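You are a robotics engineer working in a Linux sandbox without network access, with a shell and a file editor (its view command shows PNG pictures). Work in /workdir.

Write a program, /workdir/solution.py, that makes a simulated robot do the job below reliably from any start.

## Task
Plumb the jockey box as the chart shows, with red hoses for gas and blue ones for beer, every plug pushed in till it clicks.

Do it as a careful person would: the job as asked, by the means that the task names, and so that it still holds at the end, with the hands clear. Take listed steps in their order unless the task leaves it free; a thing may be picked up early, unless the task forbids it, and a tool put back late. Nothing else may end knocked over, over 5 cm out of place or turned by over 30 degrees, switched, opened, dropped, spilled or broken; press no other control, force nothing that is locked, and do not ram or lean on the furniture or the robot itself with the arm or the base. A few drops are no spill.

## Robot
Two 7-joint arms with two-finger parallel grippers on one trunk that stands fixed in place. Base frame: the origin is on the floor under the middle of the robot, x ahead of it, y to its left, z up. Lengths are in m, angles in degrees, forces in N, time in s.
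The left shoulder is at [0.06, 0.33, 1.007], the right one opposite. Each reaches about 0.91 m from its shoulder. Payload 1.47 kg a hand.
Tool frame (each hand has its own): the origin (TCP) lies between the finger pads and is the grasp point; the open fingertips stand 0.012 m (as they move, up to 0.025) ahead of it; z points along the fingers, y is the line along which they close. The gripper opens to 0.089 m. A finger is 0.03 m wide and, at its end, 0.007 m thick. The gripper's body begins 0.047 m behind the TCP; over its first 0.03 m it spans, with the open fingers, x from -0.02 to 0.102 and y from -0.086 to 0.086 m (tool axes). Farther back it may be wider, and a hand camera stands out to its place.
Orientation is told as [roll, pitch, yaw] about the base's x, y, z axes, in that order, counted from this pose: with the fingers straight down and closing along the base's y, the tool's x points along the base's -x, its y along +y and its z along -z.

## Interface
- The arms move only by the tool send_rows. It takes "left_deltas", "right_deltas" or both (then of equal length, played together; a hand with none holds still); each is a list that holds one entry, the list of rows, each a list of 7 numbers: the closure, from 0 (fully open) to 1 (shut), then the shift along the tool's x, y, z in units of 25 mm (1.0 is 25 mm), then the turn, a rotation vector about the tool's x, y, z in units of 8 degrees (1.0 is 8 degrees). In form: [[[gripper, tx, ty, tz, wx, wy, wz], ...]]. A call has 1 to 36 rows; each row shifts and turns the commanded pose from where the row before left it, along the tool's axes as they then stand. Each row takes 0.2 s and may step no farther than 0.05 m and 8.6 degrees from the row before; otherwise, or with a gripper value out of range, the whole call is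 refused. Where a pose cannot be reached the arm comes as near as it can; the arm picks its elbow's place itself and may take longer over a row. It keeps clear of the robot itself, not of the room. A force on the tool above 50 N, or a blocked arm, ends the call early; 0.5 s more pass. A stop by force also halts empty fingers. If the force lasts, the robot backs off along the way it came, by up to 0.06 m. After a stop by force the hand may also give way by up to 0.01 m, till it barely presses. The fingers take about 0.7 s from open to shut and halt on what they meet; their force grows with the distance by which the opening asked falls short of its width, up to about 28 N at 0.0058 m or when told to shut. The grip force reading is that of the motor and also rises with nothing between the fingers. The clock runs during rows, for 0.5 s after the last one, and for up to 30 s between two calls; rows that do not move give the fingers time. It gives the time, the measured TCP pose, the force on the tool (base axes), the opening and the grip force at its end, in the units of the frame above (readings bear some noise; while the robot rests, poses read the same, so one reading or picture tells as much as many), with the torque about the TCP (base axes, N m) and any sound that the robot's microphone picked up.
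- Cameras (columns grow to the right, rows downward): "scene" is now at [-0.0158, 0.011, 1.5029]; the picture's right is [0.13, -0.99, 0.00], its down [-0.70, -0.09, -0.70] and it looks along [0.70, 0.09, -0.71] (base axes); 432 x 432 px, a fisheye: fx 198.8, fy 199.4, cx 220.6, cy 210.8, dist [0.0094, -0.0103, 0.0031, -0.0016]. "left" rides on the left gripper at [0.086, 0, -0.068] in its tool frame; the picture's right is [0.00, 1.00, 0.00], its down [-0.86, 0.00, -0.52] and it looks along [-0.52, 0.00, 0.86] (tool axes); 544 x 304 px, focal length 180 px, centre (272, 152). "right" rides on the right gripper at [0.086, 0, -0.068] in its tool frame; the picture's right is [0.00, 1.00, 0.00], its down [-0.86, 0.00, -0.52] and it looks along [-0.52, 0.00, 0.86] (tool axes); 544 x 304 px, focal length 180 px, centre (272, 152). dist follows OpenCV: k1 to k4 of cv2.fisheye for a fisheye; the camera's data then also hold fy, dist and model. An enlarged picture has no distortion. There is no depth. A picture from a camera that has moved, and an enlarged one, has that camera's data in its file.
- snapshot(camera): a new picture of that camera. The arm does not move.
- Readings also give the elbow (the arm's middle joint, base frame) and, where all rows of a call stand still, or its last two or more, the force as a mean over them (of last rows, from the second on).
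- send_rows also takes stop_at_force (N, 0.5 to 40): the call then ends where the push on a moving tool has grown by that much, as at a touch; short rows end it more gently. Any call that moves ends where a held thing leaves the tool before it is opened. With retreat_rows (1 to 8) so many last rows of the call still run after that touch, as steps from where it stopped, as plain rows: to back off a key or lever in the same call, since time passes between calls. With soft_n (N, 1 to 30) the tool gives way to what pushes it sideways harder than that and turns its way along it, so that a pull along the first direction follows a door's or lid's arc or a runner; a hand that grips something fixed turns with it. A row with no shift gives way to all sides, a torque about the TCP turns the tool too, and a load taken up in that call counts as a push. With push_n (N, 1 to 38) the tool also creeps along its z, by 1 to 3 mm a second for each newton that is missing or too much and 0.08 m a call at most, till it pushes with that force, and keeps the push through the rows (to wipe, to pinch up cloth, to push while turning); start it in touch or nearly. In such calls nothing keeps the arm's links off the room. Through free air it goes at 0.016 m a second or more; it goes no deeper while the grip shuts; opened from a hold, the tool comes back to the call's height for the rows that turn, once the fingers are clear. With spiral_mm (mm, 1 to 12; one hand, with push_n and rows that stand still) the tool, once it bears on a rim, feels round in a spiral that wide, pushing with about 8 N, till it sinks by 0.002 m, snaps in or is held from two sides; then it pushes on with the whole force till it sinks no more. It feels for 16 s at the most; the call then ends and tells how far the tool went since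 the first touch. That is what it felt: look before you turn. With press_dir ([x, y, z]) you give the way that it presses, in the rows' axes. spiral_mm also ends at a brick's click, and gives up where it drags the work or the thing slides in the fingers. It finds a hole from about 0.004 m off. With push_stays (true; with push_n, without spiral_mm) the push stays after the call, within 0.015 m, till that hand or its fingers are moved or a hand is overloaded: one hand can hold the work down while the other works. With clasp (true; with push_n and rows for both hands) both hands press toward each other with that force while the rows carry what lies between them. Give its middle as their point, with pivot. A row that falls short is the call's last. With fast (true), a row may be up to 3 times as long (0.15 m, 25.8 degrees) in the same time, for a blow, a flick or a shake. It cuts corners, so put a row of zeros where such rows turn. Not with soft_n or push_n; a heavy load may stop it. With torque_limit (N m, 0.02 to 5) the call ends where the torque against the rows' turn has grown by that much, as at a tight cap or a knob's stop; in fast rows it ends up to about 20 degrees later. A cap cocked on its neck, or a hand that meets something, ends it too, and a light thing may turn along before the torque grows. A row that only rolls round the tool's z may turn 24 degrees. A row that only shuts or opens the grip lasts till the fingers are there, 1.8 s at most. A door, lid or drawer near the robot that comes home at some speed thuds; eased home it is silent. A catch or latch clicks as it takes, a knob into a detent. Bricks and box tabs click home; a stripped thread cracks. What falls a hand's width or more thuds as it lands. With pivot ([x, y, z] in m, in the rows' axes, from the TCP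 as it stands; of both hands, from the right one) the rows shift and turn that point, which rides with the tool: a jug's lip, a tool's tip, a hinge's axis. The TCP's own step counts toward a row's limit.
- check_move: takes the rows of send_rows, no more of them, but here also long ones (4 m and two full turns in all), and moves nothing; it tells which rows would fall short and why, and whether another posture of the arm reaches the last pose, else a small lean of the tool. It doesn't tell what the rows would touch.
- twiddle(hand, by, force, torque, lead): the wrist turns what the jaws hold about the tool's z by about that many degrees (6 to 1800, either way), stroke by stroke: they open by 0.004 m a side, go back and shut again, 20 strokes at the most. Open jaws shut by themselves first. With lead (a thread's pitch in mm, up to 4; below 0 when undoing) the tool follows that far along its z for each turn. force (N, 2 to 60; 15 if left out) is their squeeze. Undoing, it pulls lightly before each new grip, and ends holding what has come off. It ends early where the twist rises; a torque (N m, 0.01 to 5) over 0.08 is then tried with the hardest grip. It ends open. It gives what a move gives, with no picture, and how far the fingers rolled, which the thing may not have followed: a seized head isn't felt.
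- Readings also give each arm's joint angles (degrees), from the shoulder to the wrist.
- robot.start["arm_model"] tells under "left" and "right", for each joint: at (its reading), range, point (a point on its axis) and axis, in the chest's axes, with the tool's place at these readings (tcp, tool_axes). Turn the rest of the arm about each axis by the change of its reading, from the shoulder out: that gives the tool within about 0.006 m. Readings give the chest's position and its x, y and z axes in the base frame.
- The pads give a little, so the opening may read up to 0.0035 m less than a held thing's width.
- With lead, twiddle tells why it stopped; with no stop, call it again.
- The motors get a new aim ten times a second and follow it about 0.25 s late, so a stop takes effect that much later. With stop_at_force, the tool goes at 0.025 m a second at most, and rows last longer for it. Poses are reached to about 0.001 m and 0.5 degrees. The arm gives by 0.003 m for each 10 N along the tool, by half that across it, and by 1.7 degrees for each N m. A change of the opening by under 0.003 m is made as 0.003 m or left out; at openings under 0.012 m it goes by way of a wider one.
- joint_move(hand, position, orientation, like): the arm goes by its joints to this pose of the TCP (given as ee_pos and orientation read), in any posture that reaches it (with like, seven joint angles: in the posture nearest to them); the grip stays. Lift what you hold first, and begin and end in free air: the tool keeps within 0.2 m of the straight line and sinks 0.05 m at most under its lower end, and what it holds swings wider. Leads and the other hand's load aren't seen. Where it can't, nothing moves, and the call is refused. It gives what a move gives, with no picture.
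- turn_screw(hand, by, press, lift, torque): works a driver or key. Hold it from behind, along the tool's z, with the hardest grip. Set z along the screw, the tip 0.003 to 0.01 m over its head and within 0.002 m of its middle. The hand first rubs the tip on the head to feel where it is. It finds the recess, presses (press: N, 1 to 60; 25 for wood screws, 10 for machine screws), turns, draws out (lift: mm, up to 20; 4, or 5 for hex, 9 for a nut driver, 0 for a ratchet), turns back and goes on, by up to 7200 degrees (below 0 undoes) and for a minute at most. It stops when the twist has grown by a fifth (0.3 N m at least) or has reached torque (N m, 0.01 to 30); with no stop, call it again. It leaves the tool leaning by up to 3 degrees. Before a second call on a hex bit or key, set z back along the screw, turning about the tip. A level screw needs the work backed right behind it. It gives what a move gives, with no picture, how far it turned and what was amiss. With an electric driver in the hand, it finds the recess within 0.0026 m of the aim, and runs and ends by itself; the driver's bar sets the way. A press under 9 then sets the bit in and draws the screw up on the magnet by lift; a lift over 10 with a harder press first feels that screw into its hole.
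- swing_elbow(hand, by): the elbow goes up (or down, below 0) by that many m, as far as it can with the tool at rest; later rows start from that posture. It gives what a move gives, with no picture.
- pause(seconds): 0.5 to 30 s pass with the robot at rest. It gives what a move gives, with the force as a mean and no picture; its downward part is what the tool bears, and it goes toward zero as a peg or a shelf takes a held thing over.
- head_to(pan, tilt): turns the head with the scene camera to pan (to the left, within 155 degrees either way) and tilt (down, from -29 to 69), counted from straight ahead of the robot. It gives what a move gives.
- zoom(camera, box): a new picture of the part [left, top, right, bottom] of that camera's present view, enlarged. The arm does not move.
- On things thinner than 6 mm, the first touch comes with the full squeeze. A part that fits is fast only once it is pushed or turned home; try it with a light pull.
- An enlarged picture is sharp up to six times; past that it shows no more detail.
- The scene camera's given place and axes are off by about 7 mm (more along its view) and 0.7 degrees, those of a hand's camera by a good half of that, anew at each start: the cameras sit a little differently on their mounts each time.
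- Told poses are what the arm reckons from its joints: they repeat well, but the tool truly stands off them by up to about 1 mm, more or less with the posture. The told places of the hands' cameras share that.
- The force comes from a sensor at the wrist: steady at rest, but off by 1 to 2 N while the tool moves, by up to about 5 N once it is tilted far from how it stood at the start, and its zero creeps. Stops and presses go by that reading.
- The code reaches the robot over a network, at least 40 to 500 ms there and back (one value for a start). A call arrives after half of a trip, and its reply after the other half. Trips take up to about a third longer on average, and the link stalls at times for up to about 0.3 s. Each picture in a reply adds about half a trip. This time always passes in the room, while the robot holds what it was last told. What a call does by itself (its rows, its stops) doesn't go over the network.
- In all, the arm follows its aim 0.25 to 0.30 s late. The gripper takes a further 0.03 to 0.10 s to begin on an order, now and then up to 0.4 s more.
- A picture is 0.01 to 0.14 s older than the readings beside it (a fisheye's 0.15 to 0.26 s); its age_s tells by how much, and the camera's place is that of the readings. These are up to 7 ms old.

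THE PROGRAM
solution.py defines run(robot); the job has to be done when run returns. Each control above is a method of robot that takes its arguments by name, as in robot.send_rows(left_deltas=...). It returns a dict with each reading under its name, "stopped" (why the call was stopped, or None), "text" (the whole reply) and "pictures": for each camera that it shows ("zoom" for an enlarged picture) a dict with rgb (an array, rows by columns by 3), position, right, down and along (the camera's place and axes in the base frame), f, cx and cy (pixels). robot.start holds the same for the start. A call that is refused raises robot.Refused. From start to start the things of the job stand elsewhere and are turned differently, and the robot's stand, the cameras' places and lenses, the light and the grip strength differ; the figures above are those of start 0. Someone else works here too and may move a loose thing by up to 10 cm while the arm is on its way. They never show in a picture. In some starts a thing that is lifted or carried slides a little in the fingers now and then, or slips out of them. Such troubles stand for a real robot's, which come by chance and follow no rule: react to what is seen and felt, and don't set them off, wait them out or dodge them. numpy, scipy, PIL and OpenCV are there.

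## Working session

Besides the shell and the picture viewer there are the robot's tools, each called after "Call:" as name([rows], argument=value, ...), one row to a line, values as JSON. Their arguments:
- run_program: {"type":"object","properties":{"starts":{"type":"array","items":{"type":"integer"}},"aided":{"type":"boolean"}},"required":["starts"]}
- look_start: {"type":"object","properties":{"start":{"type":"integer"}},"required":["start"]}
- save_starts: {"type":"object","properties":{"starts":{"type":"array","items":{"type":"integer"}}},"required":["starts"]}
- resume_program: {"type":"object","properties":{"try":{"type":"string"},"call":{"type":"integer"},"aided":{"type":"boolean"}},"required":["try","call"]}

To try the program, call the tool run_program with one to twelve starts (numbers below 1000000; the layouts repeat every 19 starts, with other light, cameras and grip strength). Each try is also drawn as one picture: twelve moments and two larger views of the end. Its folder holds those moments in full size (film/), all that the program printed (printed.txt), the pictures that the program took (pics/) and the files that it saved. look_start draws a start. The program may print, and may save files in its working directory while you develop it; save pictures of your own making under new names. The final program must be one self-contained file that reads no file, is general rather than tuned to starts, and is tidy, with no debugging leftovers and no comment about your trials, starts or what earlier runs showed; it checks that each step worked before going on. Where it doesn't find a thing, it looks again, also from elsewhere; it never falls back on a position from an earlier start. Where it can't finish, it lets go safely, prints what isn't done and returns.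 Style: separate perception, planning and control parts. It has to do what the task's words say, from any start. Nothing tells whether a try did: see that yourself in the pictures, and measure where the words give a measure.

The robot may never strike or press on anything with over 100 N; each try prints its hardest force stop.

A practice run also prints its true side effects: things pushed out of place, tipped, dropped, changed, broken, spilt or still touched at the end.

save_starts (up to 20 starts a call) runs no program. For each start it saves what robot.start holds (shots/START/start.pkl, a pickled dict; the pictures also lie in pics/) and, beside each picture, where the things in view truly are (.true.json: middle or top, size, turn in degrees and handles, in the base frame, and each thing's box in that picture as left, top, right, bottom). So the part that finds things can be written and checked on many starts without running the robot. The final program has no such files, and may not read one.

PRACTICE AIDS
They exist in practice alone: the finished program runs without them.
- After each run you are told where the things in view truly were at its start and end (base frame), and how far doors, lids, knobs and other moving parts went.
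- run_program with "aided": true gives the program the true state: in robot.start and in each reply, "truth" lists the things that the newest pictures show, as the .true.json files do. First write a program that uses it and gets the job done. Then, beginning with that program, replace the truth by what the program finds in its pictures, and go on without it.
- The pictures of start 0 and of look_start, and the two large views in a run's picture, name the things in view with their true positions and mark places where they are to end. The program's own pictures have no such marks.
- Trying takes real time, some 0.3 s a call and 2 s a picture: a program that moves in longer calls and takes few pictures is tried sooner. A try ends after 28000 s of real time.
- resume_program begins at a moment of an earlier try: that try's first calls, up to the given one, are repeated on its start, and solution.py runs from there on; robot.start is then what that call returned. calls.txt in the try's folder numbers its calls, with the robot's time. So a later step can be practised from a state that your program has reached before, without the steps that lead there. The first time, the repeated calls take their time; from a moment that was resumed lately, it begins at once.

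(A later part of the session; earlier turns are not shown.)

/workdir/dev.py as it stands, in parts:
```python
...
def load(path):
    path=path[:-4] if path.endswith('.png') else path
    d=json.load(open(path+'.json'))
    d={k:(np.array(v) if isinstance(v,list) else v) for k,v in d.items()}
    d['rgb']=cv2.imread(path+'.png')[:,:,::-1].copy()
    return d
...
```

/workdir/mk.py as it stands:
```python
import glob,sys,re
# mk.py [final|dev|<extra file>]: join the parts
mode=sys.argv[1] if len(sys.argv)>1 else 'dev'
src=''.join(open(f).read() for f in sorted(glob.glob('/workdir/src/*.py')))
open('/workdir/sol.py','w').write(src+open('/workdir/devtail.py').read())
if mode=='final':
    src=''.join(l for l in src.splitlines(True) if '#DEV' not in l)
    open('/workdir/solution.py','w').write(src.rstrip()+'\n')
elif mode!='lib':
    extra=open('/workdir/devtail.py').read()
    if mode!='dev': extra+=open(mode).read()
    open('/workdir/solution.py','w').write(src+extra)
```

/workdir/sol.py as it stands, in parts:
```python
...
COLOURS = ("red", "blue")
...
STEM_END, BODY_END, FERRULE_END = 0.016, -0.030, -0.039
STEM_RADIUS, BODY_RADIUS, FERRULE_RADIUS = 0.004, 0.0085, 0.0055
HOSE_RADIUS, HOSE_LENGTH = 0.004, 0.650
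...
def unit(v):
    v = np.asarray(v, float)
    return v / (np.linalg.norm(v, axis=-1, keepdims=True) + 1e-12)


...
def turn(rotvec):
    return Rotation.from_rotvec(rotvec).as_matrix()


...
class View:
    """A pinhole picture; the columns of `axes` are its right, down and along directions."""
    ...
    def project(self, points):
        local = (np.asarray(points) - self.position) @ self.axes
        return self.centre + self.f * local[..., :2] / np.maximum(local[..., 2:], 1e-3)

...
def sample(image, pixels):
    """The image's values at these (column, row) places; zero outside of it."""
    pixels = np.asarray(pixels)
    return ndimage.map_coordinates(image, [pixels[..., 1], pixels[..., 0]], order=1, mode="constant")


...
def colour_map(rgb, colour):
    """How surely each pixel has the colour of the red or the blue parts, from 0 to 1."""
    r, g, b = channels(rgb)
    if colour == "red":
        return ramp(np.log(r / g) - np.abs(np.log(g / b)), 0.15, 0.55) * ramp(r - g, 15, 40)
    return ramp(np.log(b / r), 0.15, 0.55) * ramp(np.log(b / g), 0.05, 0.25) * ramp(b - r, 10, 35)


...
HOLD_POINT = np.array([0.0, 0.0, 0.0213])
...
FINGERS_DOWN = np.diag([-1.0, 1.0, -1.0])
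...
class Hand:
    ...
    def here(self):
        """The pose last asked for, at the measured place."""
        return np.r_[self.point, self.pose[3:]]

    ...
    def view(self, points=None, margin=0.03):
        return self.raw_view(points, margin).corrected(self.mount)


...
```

```bash
cd /workdir; sed 's/ w0.*q\[.*\]  *\(\[.heard\)/ \1/; s/ w0.*q\[[-0-9, ]*\]//' $(ls -d runs/* | tail -1)/log.txt | cut -c1-130
```

```text
   t426.2 r [0.4399, 0.1815, 0.793] [0.2, -15.9, 0.0] F[-7.9, -1.9, 3.5] T[-0.07, -0.17, -0.07]  
   t427.0 r [0.4438, 0.1812, 0.793] [0.2, -15.9, 0.1] F[-6.1, -0.1, 0.9] T[-0.02, -0.14, 0.0]  
   t427.8 r [0.4444, 0.1812, 0.793] [0.1, -15.9, 0.1] F[-9.1, -1.7, 1.3] T[-0.05, -0.12, -0.02]  
   t428.7 r [0.4445, 0.1813, 0.7932] [-0.3, -15.6, 0.1] F[-13.1, -3.6, 0.9] T[-0.07, -0.05, -0.08]  
   t429.5 r [0.4445, 0.181, 0.793] [0.1, -15.9, 0.5] F[-13.0, -0.1, -0.6] T[-0.04, 0.03, -0.03]  
   t430.3 r [0.4447, 0.1814, 0.793] [-0.2, -15.8, -0.2] F[-14.8, -2.3, 0.8] T[-0.03, 0.01, -0.05]  
1.5 0
   t431.1 r [0.4449, 0.1813, 0.7933] [0.1, -15.0, -0.1] F[-14.0, 0.4, -1.5] T[0.01, -0.1, 0.0]  
   t431.9 r [0.4449, 0.1812, 0.7934] [0.0, -14.8, 0.2] F[-14.2, 0.2, -1.2] T[-0.02, -0.12, 0.0]  
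3 0
   t432.6 r [0.4449, 0.1812, 0.7936] [-0.2, -13.5, 0.0] F[-15.7, -0.7, -1.1] T[0.0, -0.16, 0.02]  
   t433.4 r [0.445, 0.1812, 0.7936] [0.2, -12.9, 0.0] F[-14.0, 0.9, -3.1] T[-0.03, -0.14, -0.02]  
1.5 0
   t434.2 r [0.4452, 0.1815, 0.7929] [-0.1, -14.0, -0.1] F[-15.5, -2.5, 0.7] T[-0.09, 0.0, -0.1]  
   t435.0 r [0.4453, 0.1813, 0.7929] [0.0, -14.0, 0.0] F[-14.2, -0.1, -1.0] T[-0.03, 0.06, -0.01]  
0 0
   t435.8 r [0.4455, 0.181, 0.7922] [0.3, -15.6, -0.1] F[-12.3, 1.6, -1.8] T[0.0, 0.06, 0.08]  
   t436.6 r [0.4466, 0.181, 0.7921] [-0.3, -16.1, 0.3] F[-14.3, 0.0, -1.6] T[-0.01, 0.14, 0.01]  
-1.5 0
   t437.4 r [0.4468, 0.1815, 0.7913] [0.0, -17.1, -0.3] F[-15.6, -2.2, 0.5] T[-0.1, 0.1, -0.08]  
   t438.2 r [0.4468, 0.1814, 0.7912] [0.0, -17.5, -0.1] F[-13.4, -0.4, -1.4] T[0.03, 0.16, 0.01]  
-3 0
   t439.0 r [0.447, 0.1812, 0.7907] [-0.1, -18.4, 0.1] F[-13.6, 0.0, -1.6] T[-0.01, 0.17, 0.01]  
   t439.8 r [0.4471, 0.1814, 0.7904] [0.2, -18.9, -0.1] F[-15.1, -0.7, -0.5] T[-0.01, 0.23, -0.04]  
-1.5 0
   t440.6 r [0.4472, 0.1814, 0.7909] [0.0, -18.0, -0.2] F[-14.5, -0.2, -0.9] T[-0.04, 0.15, 0.0]  
   t441.4 r [0.4471, 0.1813, 0.7911] [-0.2, -17.5, 0.1] F[-14.9, -1.2, -0.3] T[-0.06, 0.13, -0.03]  
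0 0
   t442.2 r [0.4473, 0.1809, 0.7918] [0.3, -16.3, 0.3] F[-14.0, 1.5, -2.0] T[0.09, 0.21, 0.07]  
   t443.0 r [0.4473, 0.1814, 0.7917] [0.3, -16.2, -0.3] F[-14.9, 0.2, -1.2] T[-0.01, 0.16, 0.03]  
0 1.5
   t443.8 r [0.4474, 0.1808, 0.7918] [-0.3, -16.2, 0.9] F[-14.9, 0.4, -1.2] T[-0.01, 0.15, -0.05]  
   t444.6 r [0.4475, 0.1806, 0.792] [0.1, -15.8, 1.3] F[-15.7, -1.1, -0.4] T[-0.02, 0.09, -0.13]  
0 3
   t445.4 r [0.4476, 0.1799, 0.7919] [-0.1, -16.0, 2.6] F[-14.5, 0.2, -1.2] T[0.0, 0.06, -0.25]  
   t446.2 r [0.4476, 0.1798, 0.7919] [-0.1, -16.1, 2.7] F[-14.1, 0.7, -1.3] T[-0.01, 0.09, -0.22]  
0 1.5
   t447.0 r [0.4476, 0.18, 0.7918] [-0.1, -16.2, 2.4] F[-15.4, -0.5, -0.8] T[0.04, 0.09, -0.05]  
   t447.8 r [0.4477, 0.1804, 0.7921] [0.2, -15.8, 1.4] F[-14.5, -1.2, -0.3] T[-0.01, 0.06, -0.04]  
0 0
   t448.6 r [0.4477, 0.1813, 0.7922] [0.1, -15.8, 0.4] F[-13.5, 0.1, -1.2] T[0.0, 0.14, 0.07]  
   t449.4 r [0.4477, 0.1815, 0.7919] [-0.1, -16.2, 0.1] F[-15.1, -0.7, -0.8] T[-0.04, 0.2, -0.02]  
0 -1.5
   t450.2 r [0.4479, 0.1821, 0.7919] [-0.1, -16.1, -1.0] F[-14.3, 0.7, -0.9] T[0.02, 0.15, 0.14]  
   t451.0 r [0.4479, 0.1823, 0.7919] [0.2, -16.1, -1.7] F[-14.8, -1.0, -1.4] T[0.05, 0.07, 0.15]  
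0 -3
   t451.8 r [0.4477, 0.1823, 0.792] [0.0, -15.8, -2.4] F[-14.7, -0.4, -1.1] T[0.04, 0.06, 0.25]  
   t452.6 r [0.4478, 0.1825, 0.7919] [-0.1, -16.0, -2.7] F[-15.2, -0.9, -0.9] T[0.03, 0.09, 0.23]  
0 -1.5
   t453.4 r [0.4478, 0.1823, 0.7919] [-0.2, -16.0, -2.4] F[-14.3, -0.3, -1.0] T[-0.02, 0.07, 0.05]  
   t454.2 r [0.4478, 0.1819, 0.7919] [0.3, -16.1, -1.7] F[-13.3, 0.7, -1.1] T[0.03, 0.11, 0.09]  
0 0
   t455.0 r [0.4481, 0.1813, 0.7921] [0.2, -16.0, -0.3] F[-14.7, 0.2, -0.8] T[0.01, 0.2, -0.01]  
   t455.8 r [0.448, 0.1812, 0.7921] [-0.5, -15.9, 0.0] F[-15.0, -1.7, -0.4] T[0.04, 0.17, -0.01]  
   t456.6 r [0.4515, 0.181, 0.7921] [0.0, -15.8, 0.0] F[-13.7, 0.1, -0.7] T[-0.03, 0.18, 0.0] ['heard: snap']
```

```bash
cd /workdir && ls runs/019_start46/pics | grep zoom | grep png | sed -n '30,50p' | tr '\n' ' '; python - <<'E'
import glob,json
for f in sorted(glob.glob('/workdir/runs/019_start46/pics/*zoom*.json'))[:75]:
    d=json.load(open(f))
    p=d.get('position')
    if p[2]<1.2: print(f[-20:],[round(x,3) for x in p],round(d['f']))
E
```

```text
073_zoom.png 074_zoom.png 075_zoom.png 082_zoom.png 092_zoom.png 095_zoom.png 096_zoom.png 120_zoom.png 121_zoom.png 122_zoom.png 123_zoom.png 124_zoom.png 125_zoom.png 126_zoom.png 127_zoom.png 129_zoom.png 130_zoom.png 136_zoom.png 146_zoom.png 149_zoom.png 150_zoom.png 6/pics/019_zoom.json [0.565, 0.344, 1.165] 526
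6/pics/022_zoom.json [0.51, 0.282, 1.173] 423
6/pics/026_zoom.json [0.493, 0.397, 1.169] 393
6/pics/029_zoom.json [0.456, 0.38, 1.169] 414
6/pics/033_zoom.json [0.256, -0.068, 1.016] 675
6/pics/036_zoom.json [0.168, 0.146, 0.958] 739
6/pics/044_zoom.json [0.58, -0.329, 1.166] 536
6/pics/047_zoom.json [0.526, -0.268, 1.174] 423
6/pics/051_zoom.json [0.511, -0.383, 1.169] 390
6/pics/054_zoom.json [0.471, -0.366, 1.169] 435
6/pics/058_zoom.json [0.306, 0.134, 1.026] 665
6/pics/061_zoom.json [0.212, -0.08, 0.966] 739
6/pics/082_zoom.json [0.335, 0.361, 0.861] 521
6/pics/092_zoom.json [0.338, 0.36, 0.81] 627
6/pics/095_zoom.json [0.292, 0.117, 0.852] 564
6/pics/096_zoom.json [0.292, 0.117, 0.852] 627
6/pics/136_zoom.json [0.362, -0.303, 0.847] 507
6/pics/146_zoom.json [0.365, -0.303, 0.796] 627
6/pics/149_zoom.json [0.326, -0.043, 0.849] 643
6/pics/150_zoom.json [0.326, -0.043, 0.849] 627
6/pics/184_zoom.json [0.211, 0.153, 0.845] 502
6/pics/194_zoom.json [0.214, 0.152, 0.796] 627
6/pics/197_zoom.json [0.325, -0.113, 0.848] 643
6/pics/198_zoom.json [0.325, -0.113, 0.848] 627
6/pics/244_zoom.json [0.404, -0.204, 0.834] 627
```

```bash
cd /workdir && cat > t9.py <<'E'
import pickle,sys,cv2,numpy as np,glob
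from sol import *
d='runs/019_start46'; ims=[]
for k in (2,14):
    h=pickle.load(open(f'{d}/held{int(k):02d}.pkl','rb')); v=View(**h['view']); a=v.rgb[:,:,::-1].copy()
    tcp,ax=h['tool']; pt=tcp+ax@HOLD_POINT
    c=v.project(pt); x0,y0=int(c[0]-70),max(int(c[1]-90),0)
    a=a[y0:y0+200,x0:x0+140]
    ims.append(cv2.resize((255*(a/255.)**0.7).astype(np.uint8),None,fx=4,fy=4,interpolation=cv2.INTER_CUBIC))
    m=colour_map(v.rgb,'red' if k==2 else 'blue')[y0:y0+200,x0:x0+140]
    ims.append(cv2.resize(np.dstack([(m*255).astype(np.uint8)]*3),None,fx=4,fy=4,interpolation=cv2.INTER_CUBIC))
a=cv2.imread(d+'/pics/082_zoom.png'); b=cv2.imread(d+'/pics/136_zoom.png')
top=np.hstack(ims[:2]+ims[2:3]); 
c=np.hstack([cv2.resize(x[50:250,170:380],(840,800),interpolation=cv2.INTER_CUBIC) for x in (a,b)])
cv2.imwrite('v/held.png',cv2.resize(np.vstack([top,c]),None,fx=0.8,fy=0.8,interpolation=cv2.INTER_AREA))
E
python t9.py
```

```text
(no output)
```

View /workdir/v/held.png

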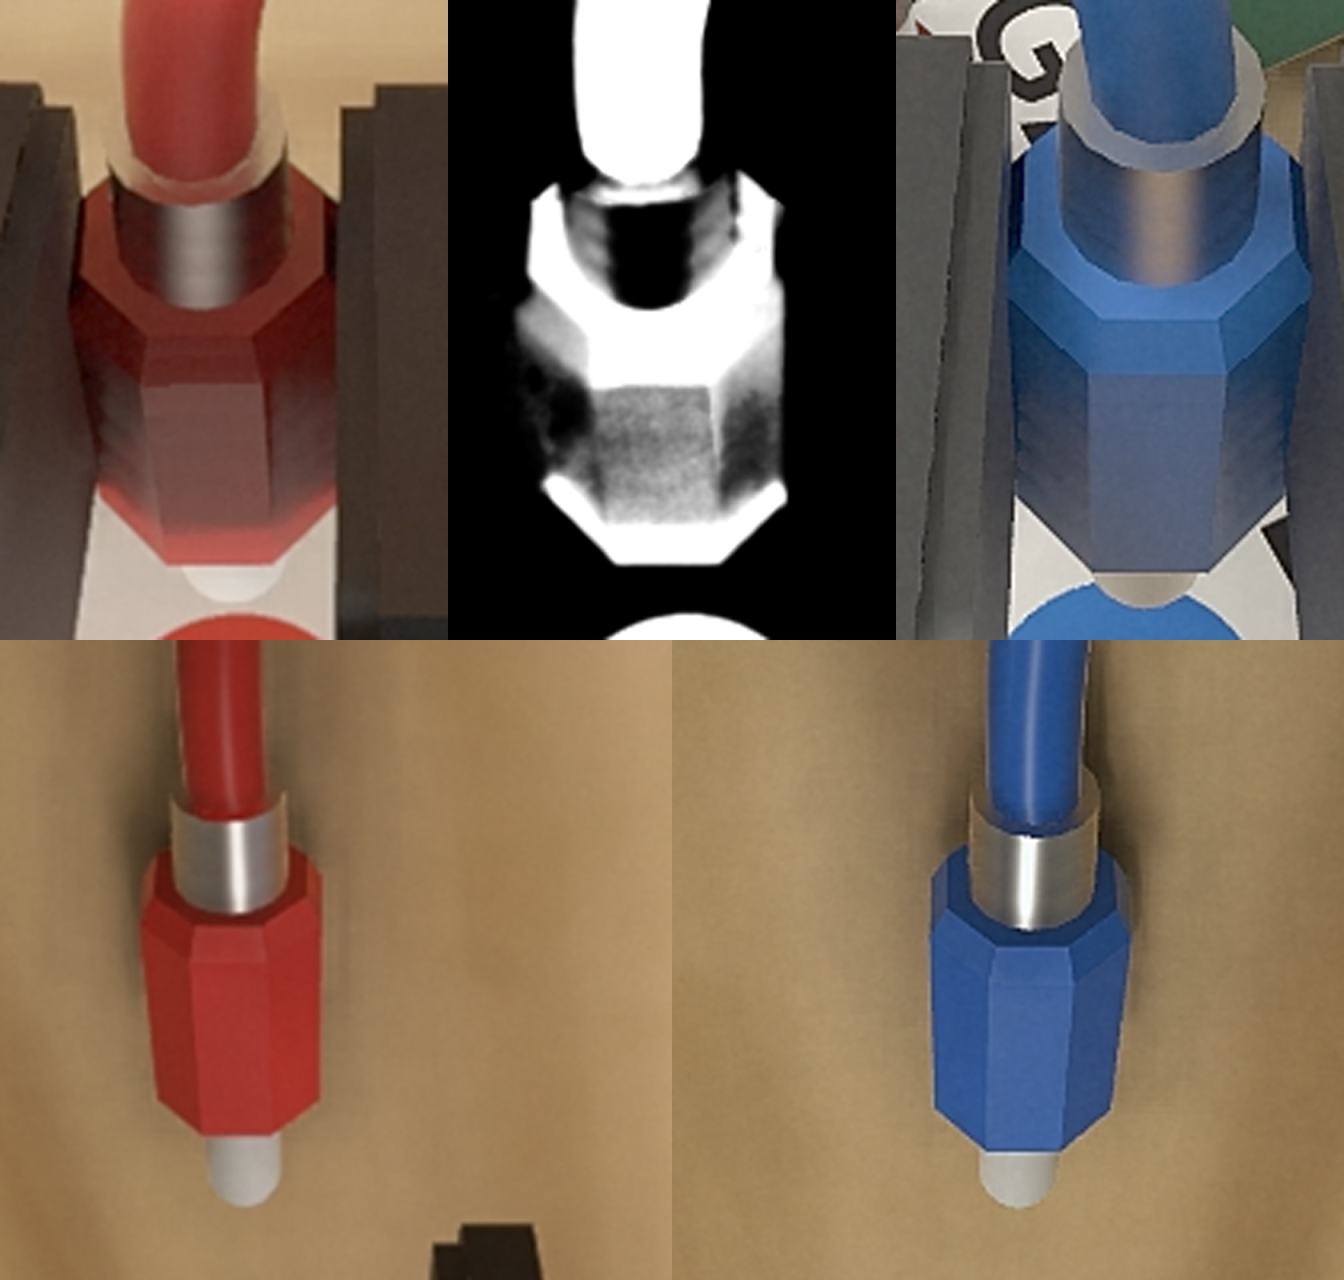

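```bash
cd /workdir && cat >> src/1_perception.py <<'E'


def plug_arc(along, radius, span, flats=False):
    """Points over the top of a round or an eight-sided part of a plug, as (along, across, up)."""
    angles = np.radians(np.linspace(-span, span, 13))
    radius = radius / np.cos((angles + np.pi / 8) % (np.pi / 4) - np.pi / 8) ** flats
    return np.column_stack([np.full(13, along), radius * np.sin(angles), radius * np.cos(angles)])


def find_held_plug(view, colour, middle, axes):
    """How a plug between the fingers is off from lying along axes[:, 0] with its middle here.

    Gives its shift along these axes, its tilt (tip down) and how well it shows.
    """
    picture = cv2.GaussianBlur(np.log(view.rgb.astype(np.float32) + 15), (0, 0), 0.8)
    slope = np.sqrt(sum(cv2.Sobel(picture, -1, *order, scale=0.125) ** 2 for order in ((0, 1), (1, 0))).sum(-1))
    edges, level = slope / (slope + 0.08), colour_map(view.rgb, colour)
    edges -= cv2.GaussianBlur(edges, (0, 0), 6)
    outline = np.vstack([plug_arc(0, BODY_RADIUS, 50, True)] * 2 + [plug_arc(BODY_END, 0.0075, 50, True)]
                        + [plug_arc(along, FERRULE_RADIUS, 80) for along in (BODY_END, FERRULE_END)]
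                        + [plug_arc(FERRULE_END, HOSE_RADIUS, 80)])
    coloured = np.vstack([plug_arc(BODY_END, 0.0068, 70), plug_arc(FERRULE_END, 0.0028, 80), plug_arc(-0.003, 0.008, 40)])
    plain = np.vstack([plug_arc(BODY_END - 0.004, FERRULE_RADIUS, 25), plug_arc(0, 0.0102, 40)])
    spread = np.array([0.006, 0.0015, 0.004, 0.2])

    def score(offsets, sharp):
        frames = axes @ Rotation.from_euler("y", offsets[:, 3]).as_matrix()

        def mean(image, points):
            points = np.einsum("nij,pj->npi", frames, points - [BODY_END / 2, 0, 0])
            return sample(image, view.project((middle + offsets[:, :3] @ axes.T)[:, None] + points)).mean(1)

        return (mean(sharp, outline) + 0.1 * (mean(level, coloured) - mean(level, plain))
                - 0.005 * np.sum((offsets / spread) ** 2, axis=1))

    chance = np.random.default_rng(0)
    offsets = chance.normal(size=(20000, 4)) * spread
    for blur in (2.5, 2.0, 1.5, 1.0, 0.7, 0.5, 0.5):
        scores = score(offsets, cv2.GaussianBlur(edges, (0, 0), blur))
        best = offsets[np.argsort(-scores)[:60]]
        offsets = np.vstack([best, best[chance.integers(60, size=2000)]
                             + 0.6 * (best[chance.integers(60, size=2000)] - best[chance.integers(60, size=2000)])])
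    return best[0, :3], best[0, 3], float(scores.max())
E
python mk.py lib; cat > t8.py <<'E'
import pickle,sys,cv2,numpy as np,glob,time
from sol import *
d=sys.argv[1]; ims=[]
ks=sys.argv[2:] or [f[-6:-4] for f in sorted(glob.glob(d+'/held*.pkl'))]
for k in ks:
    h=pickle.load(open(f'{d}/held{int(k):02d}.pkl','rb')); v=View(**h['view']); a=v.rgb[:,:,::-1].copy()
    if h['width']<0.012: continue
    tcp,ax=h['tool']; pt=tcp+ax@HOLD_POINT
    A=ax@FINGERS_DOWN@turn([0,h['lean'],0])
    mid=pt+A@(h['tip']+[BODY_END/2-STEM_END,0,0])
    u=v.project(mid).astype(int); col=max(COLOURS,key=lambda c:colour_map(v.rgb,c)[u[1]-30:u[1]+30,u[0]-20:u[0]+20].sum())
    t=time.time(); sh,tilt,fit=find_held_plug(v,col,mid,A)
    mid=mid+A@sh; B=A@turn([0,tilt,0]); tipoff=(mid+B[:,0]*(STEM_END-BODY_END/2)-pt)@A-h['tip']
    print(k,h['what'],h['hand'],round(np.degrees(h['lean'])),(sh*1000).round(1),round(np.degrees(tilt),1),round(fit,3),'tip',(tipoff*1000).round(1),round(time.time()-t,1))
    S=2
    c=v.project(pt); x0,y0=int(c[0]-70),max(int(c[1]-100),0)
    a=cv2.resize(a[y0:y0+210,x0:x0+140],None,fx=S,fy=S,interpolation=cv2.INTER_CUBIC)
    a=(255*(a/255.)**0.7).astype(np.uint8)
    for P in (plug_arc(0,BODY_RADIUS,50,True),plug_arc(BODY_END,.0075,50,True),plug_arc(BODY_END,FERRULE_RADIUS,80),plug_arc(FERRULE_END,FERRULE_RADIUS,80),plug_arc(FERRULE_END,HOSE_RADIUS,80),plug_arc(STEM_END,0.004,60)):
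        for u in (v.project(mid+(P-[BODY_END/2,0,0])@B.T)-[x0,y0]+0.5)*S-0.5: cv2.circle(a,tuple(np.round(u).astype(int)),1,(0,255,0),-1)
    cv2.putText(a,k+h['what']+h['hand'],(5,20),0,0.6,(0,255,255),2); ims.append(cv2.copyMakeBorder(a,0,420-a.shape[0],0,0,0))
while len(ims)%6: ims.append(ims[0]*0)
cv2.imwrite('v/held.png',np.vstack([np.hstack(ims[i:i+6]) for i in range(0,len(ims),6)]))
E
python t8.py runs/019_start46 1 2 3 4 5 6 9 10 11 12 13 14 16 17
```

```text
1 taken left 16 [ 4.5 -2.4 -2.9] 0.3 0.269 tip [ 4.5 -2.4 -3.1] 0.6
2 standoff left 16 [ 8.9 -1.4 -4.3] 1.0 0.298 tip [ 8.9 -1.4 -4.9] 0.5
3 taken right 24 [-0.6  1.4 -1.1] 0.9 0.321 tip [-0.6  1.4 -1.6] 0.5
4 standoff right 24 [ 3.7 -0.1 -2.6] -0.2 0.265 tip [ 3.7 -0.1 -2.5] 0.5
5 taken left 24 [ 1.2 -1.8 -1.4] 1.1 0.266 tip [ 1.2 -1.8 -2. ] 0.5
6 standoff left 24 [ 3.6 -1.1 -1.7] 0.8 0.235 tip [ 3.6 -1.1 -2.2] 0.5
9 taken right 16 [ 0.6  1.6 -0.7] 3.5 0.254 tip [ 0.6  1.6 -2.6] 0.5
10 standoff right 16 [ 1.7 -0.4 -0.9] 3.4 0.263 tip [ 1.6 -0.4 -2.7] 0.5
11 taken right 16 [-0.2  0.9 -1.2] 1.0 0.314 tip [-0.2  0.9 -1.7] 0.6
12 standoff right 16 [-2.3  1.9 -0.8] 0.8 0.284 tip [-2.3  1.9 -1.2] 0.6
13 taken right 16 [-0.4  0.7 -0.9] 0.9 0.295 tip [-0.4  0.7 -1.4] 0.5
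14 standoff right 16 [ 0.6  1.8 -1.8] -0.5 0.262 tip [ 0.6  1.8 -1.6] 0.6
16 taken left 16 [-0.5 -1.4 -0.3] 1.9 0.277 tip [-0.6 -1.4 -1.3] 0.6
17 standoff left 16 [ 0.9 -1.8 -2.1] 0.7 0.269 tip [ 0.9 -1.8 -2.4] 0.7
```

View /workdir/v/held.png

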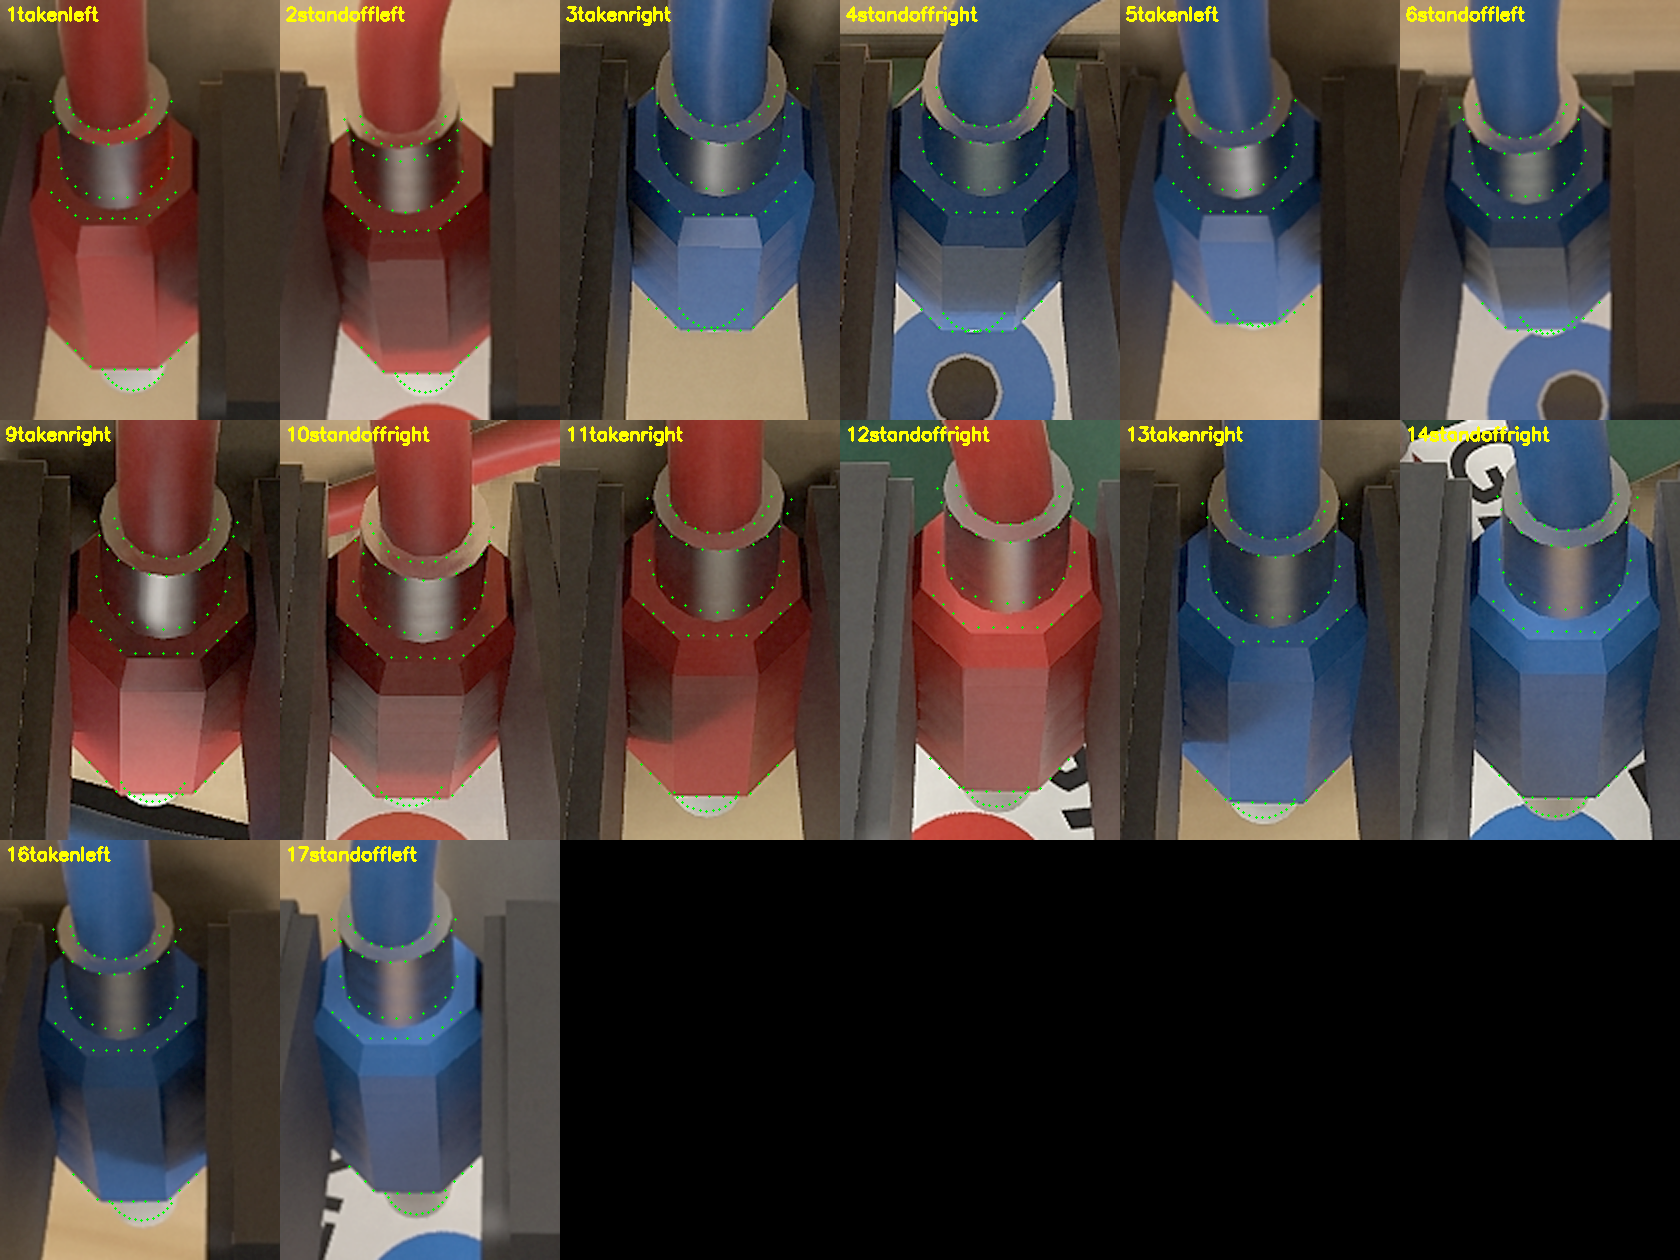

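```bash
cd /workdir && cat > t10.py <<'E'
import pickle,sys,cv2,numpy as np,glob,time
from sol import *
d='runs/019_start46'; D=[]
for k in (1,2,3,4,5,6,9,10,11,12,13,14,16,17):
    h=pickle.load(open(f'{d}/held{int(k):02d}.pkl','rb')); v=View(**h['view'])
    tcp,ax=h['tool']; pt=tcp+ax@HOLD_POINT
    A=ax@FINGERS_DOWN@turn([0,h['lean'],0])
    mid=pt+A@(h['tip']+[BODY_END/2-STEM_END,0,0])
    u=v.project(mid).astype(int); col=max(COLOURS,key=lambda c:colour_map(v.rgb,c)[u[1]-30:u[1]+30,u[0]-20:u[0]+20].sum())
    sh,tilt,fit=find_held_plug(v,col,mid,A)
    picture = cv2.GaussianBlur(np.log(v.rgb.astype(np.float32) + 15), (0, 0), 0.8)
    slope = np.sqrt(sum(cv2.Sobel(picture, -1, *order, scale=0.125) ** 2 for order in ((0, 1), (1, 0))).sum(-1))
    e=slope/(slope+0.08); e-=cv2.GaussianBlur(e,(0,0),6)
    ray=unit((mid-v.position)@A); sh=sh-ray*sh[0]/ray[0]
    D.append([v,A,mid,e,np.r_[sh*1000,np.degrees(tilt)],k])
def outline(g):
    L,Rr,Rf,Lf,Rh,Lt=g/1000
    return np.vstack([plug_arc(0,BODY_RADIUS,50,True)]*2+[plug_arc(-L,Rr,65,True),plug_arc(-L+Lt,BODY_RADIUS,50,True),plug_arc(-L,Rf,85),plug_arc(-L-Lf,Rf,95),plug_arc(-L-Lf,Rh,85)])
def sc(dd,x,P):
    v,A,mid,e=dd[:4]
    B=A@turn([0,np.radians(x[3]),0])
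    return sample(e,v.project(mid+A@x[:3]/1000+(P-[BODY_END/2,0,0])@B.T)).mean()-0.003*x[0]**2
g=np.array([30,7.5,5.3,9,3.7,4.])
for it in range(5):
    P=outline(g)
    for dd in D: dd[4]=optimize.minimize(lambda x:-sc(dd,x,P),dd[4],method='Nelder-Mead',options=dict(initial_simplex=dd[4]+np.vstack([np.zeros(4),np.diag([.5,.3,.3,.6])]),xatol=.02,fatol=1e-5)).x
    r=optimize.minimize(lambda q:-np.mean([sc(dd,dd[4],outline(np.r_[30,q])) for dd in D]),g[1:],method='Nelder-Mead',options=dict(initial_simplex=g[1:]+np.vstack([np.zeros(5),np.diag([.2,.2,.5,.2,.5])]),xatol=.01,fatol=1e-5)); g[1:]=r.x
    print(g.round(2),-r.fun)
for dd in D: print(dd[5],dd[4].round(1))
E
python t10.py
```

```text
[30.    7.57  5.05  8.78  3.52  4.35] 0.26395746754834354
[30.    7.56  5.05  8.78  3.48  4.37] 0.26772895823013554
[30.    7.56  5.05  8.79  3.47  4.37] 0.2681668812011247
[30.    7.56  5.05  8.81  3.47  4.37] 0.2683133975372606
[30.    7.55  5.05  8.81  3.47  4.37] 0.26837036718796037
1 [ 0.5 -2.1 -0.8  2.4]
2 [ 0.  -0.8 -0.1  2.6]
3 [ 0.9  1.3 -1.5  1. ]
4 [ 1.  -0.1 -1.6  1. ]
5 [ 0.6 -1.9 -1.1  1.9]
6 [ 0.7 -0.9 -0.6  2.1]
9 [ 0.5  1.7 -0.6  4.2]
10 [-0.5 -0.3  0.2  4.3]
11 [ 0.7  0.9 -1.5  1.2]
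12 [ 0.1  1.9 -1.8  0.6]
13 [ 0.5  0.7 -1.2  1.1]
14 [ 0.2  1.7 -1.5  0.2]
16 [-0.  -1.5 -0.5  2.4]
17 [ 0.2 -1.8 -1.5  1.6]
```

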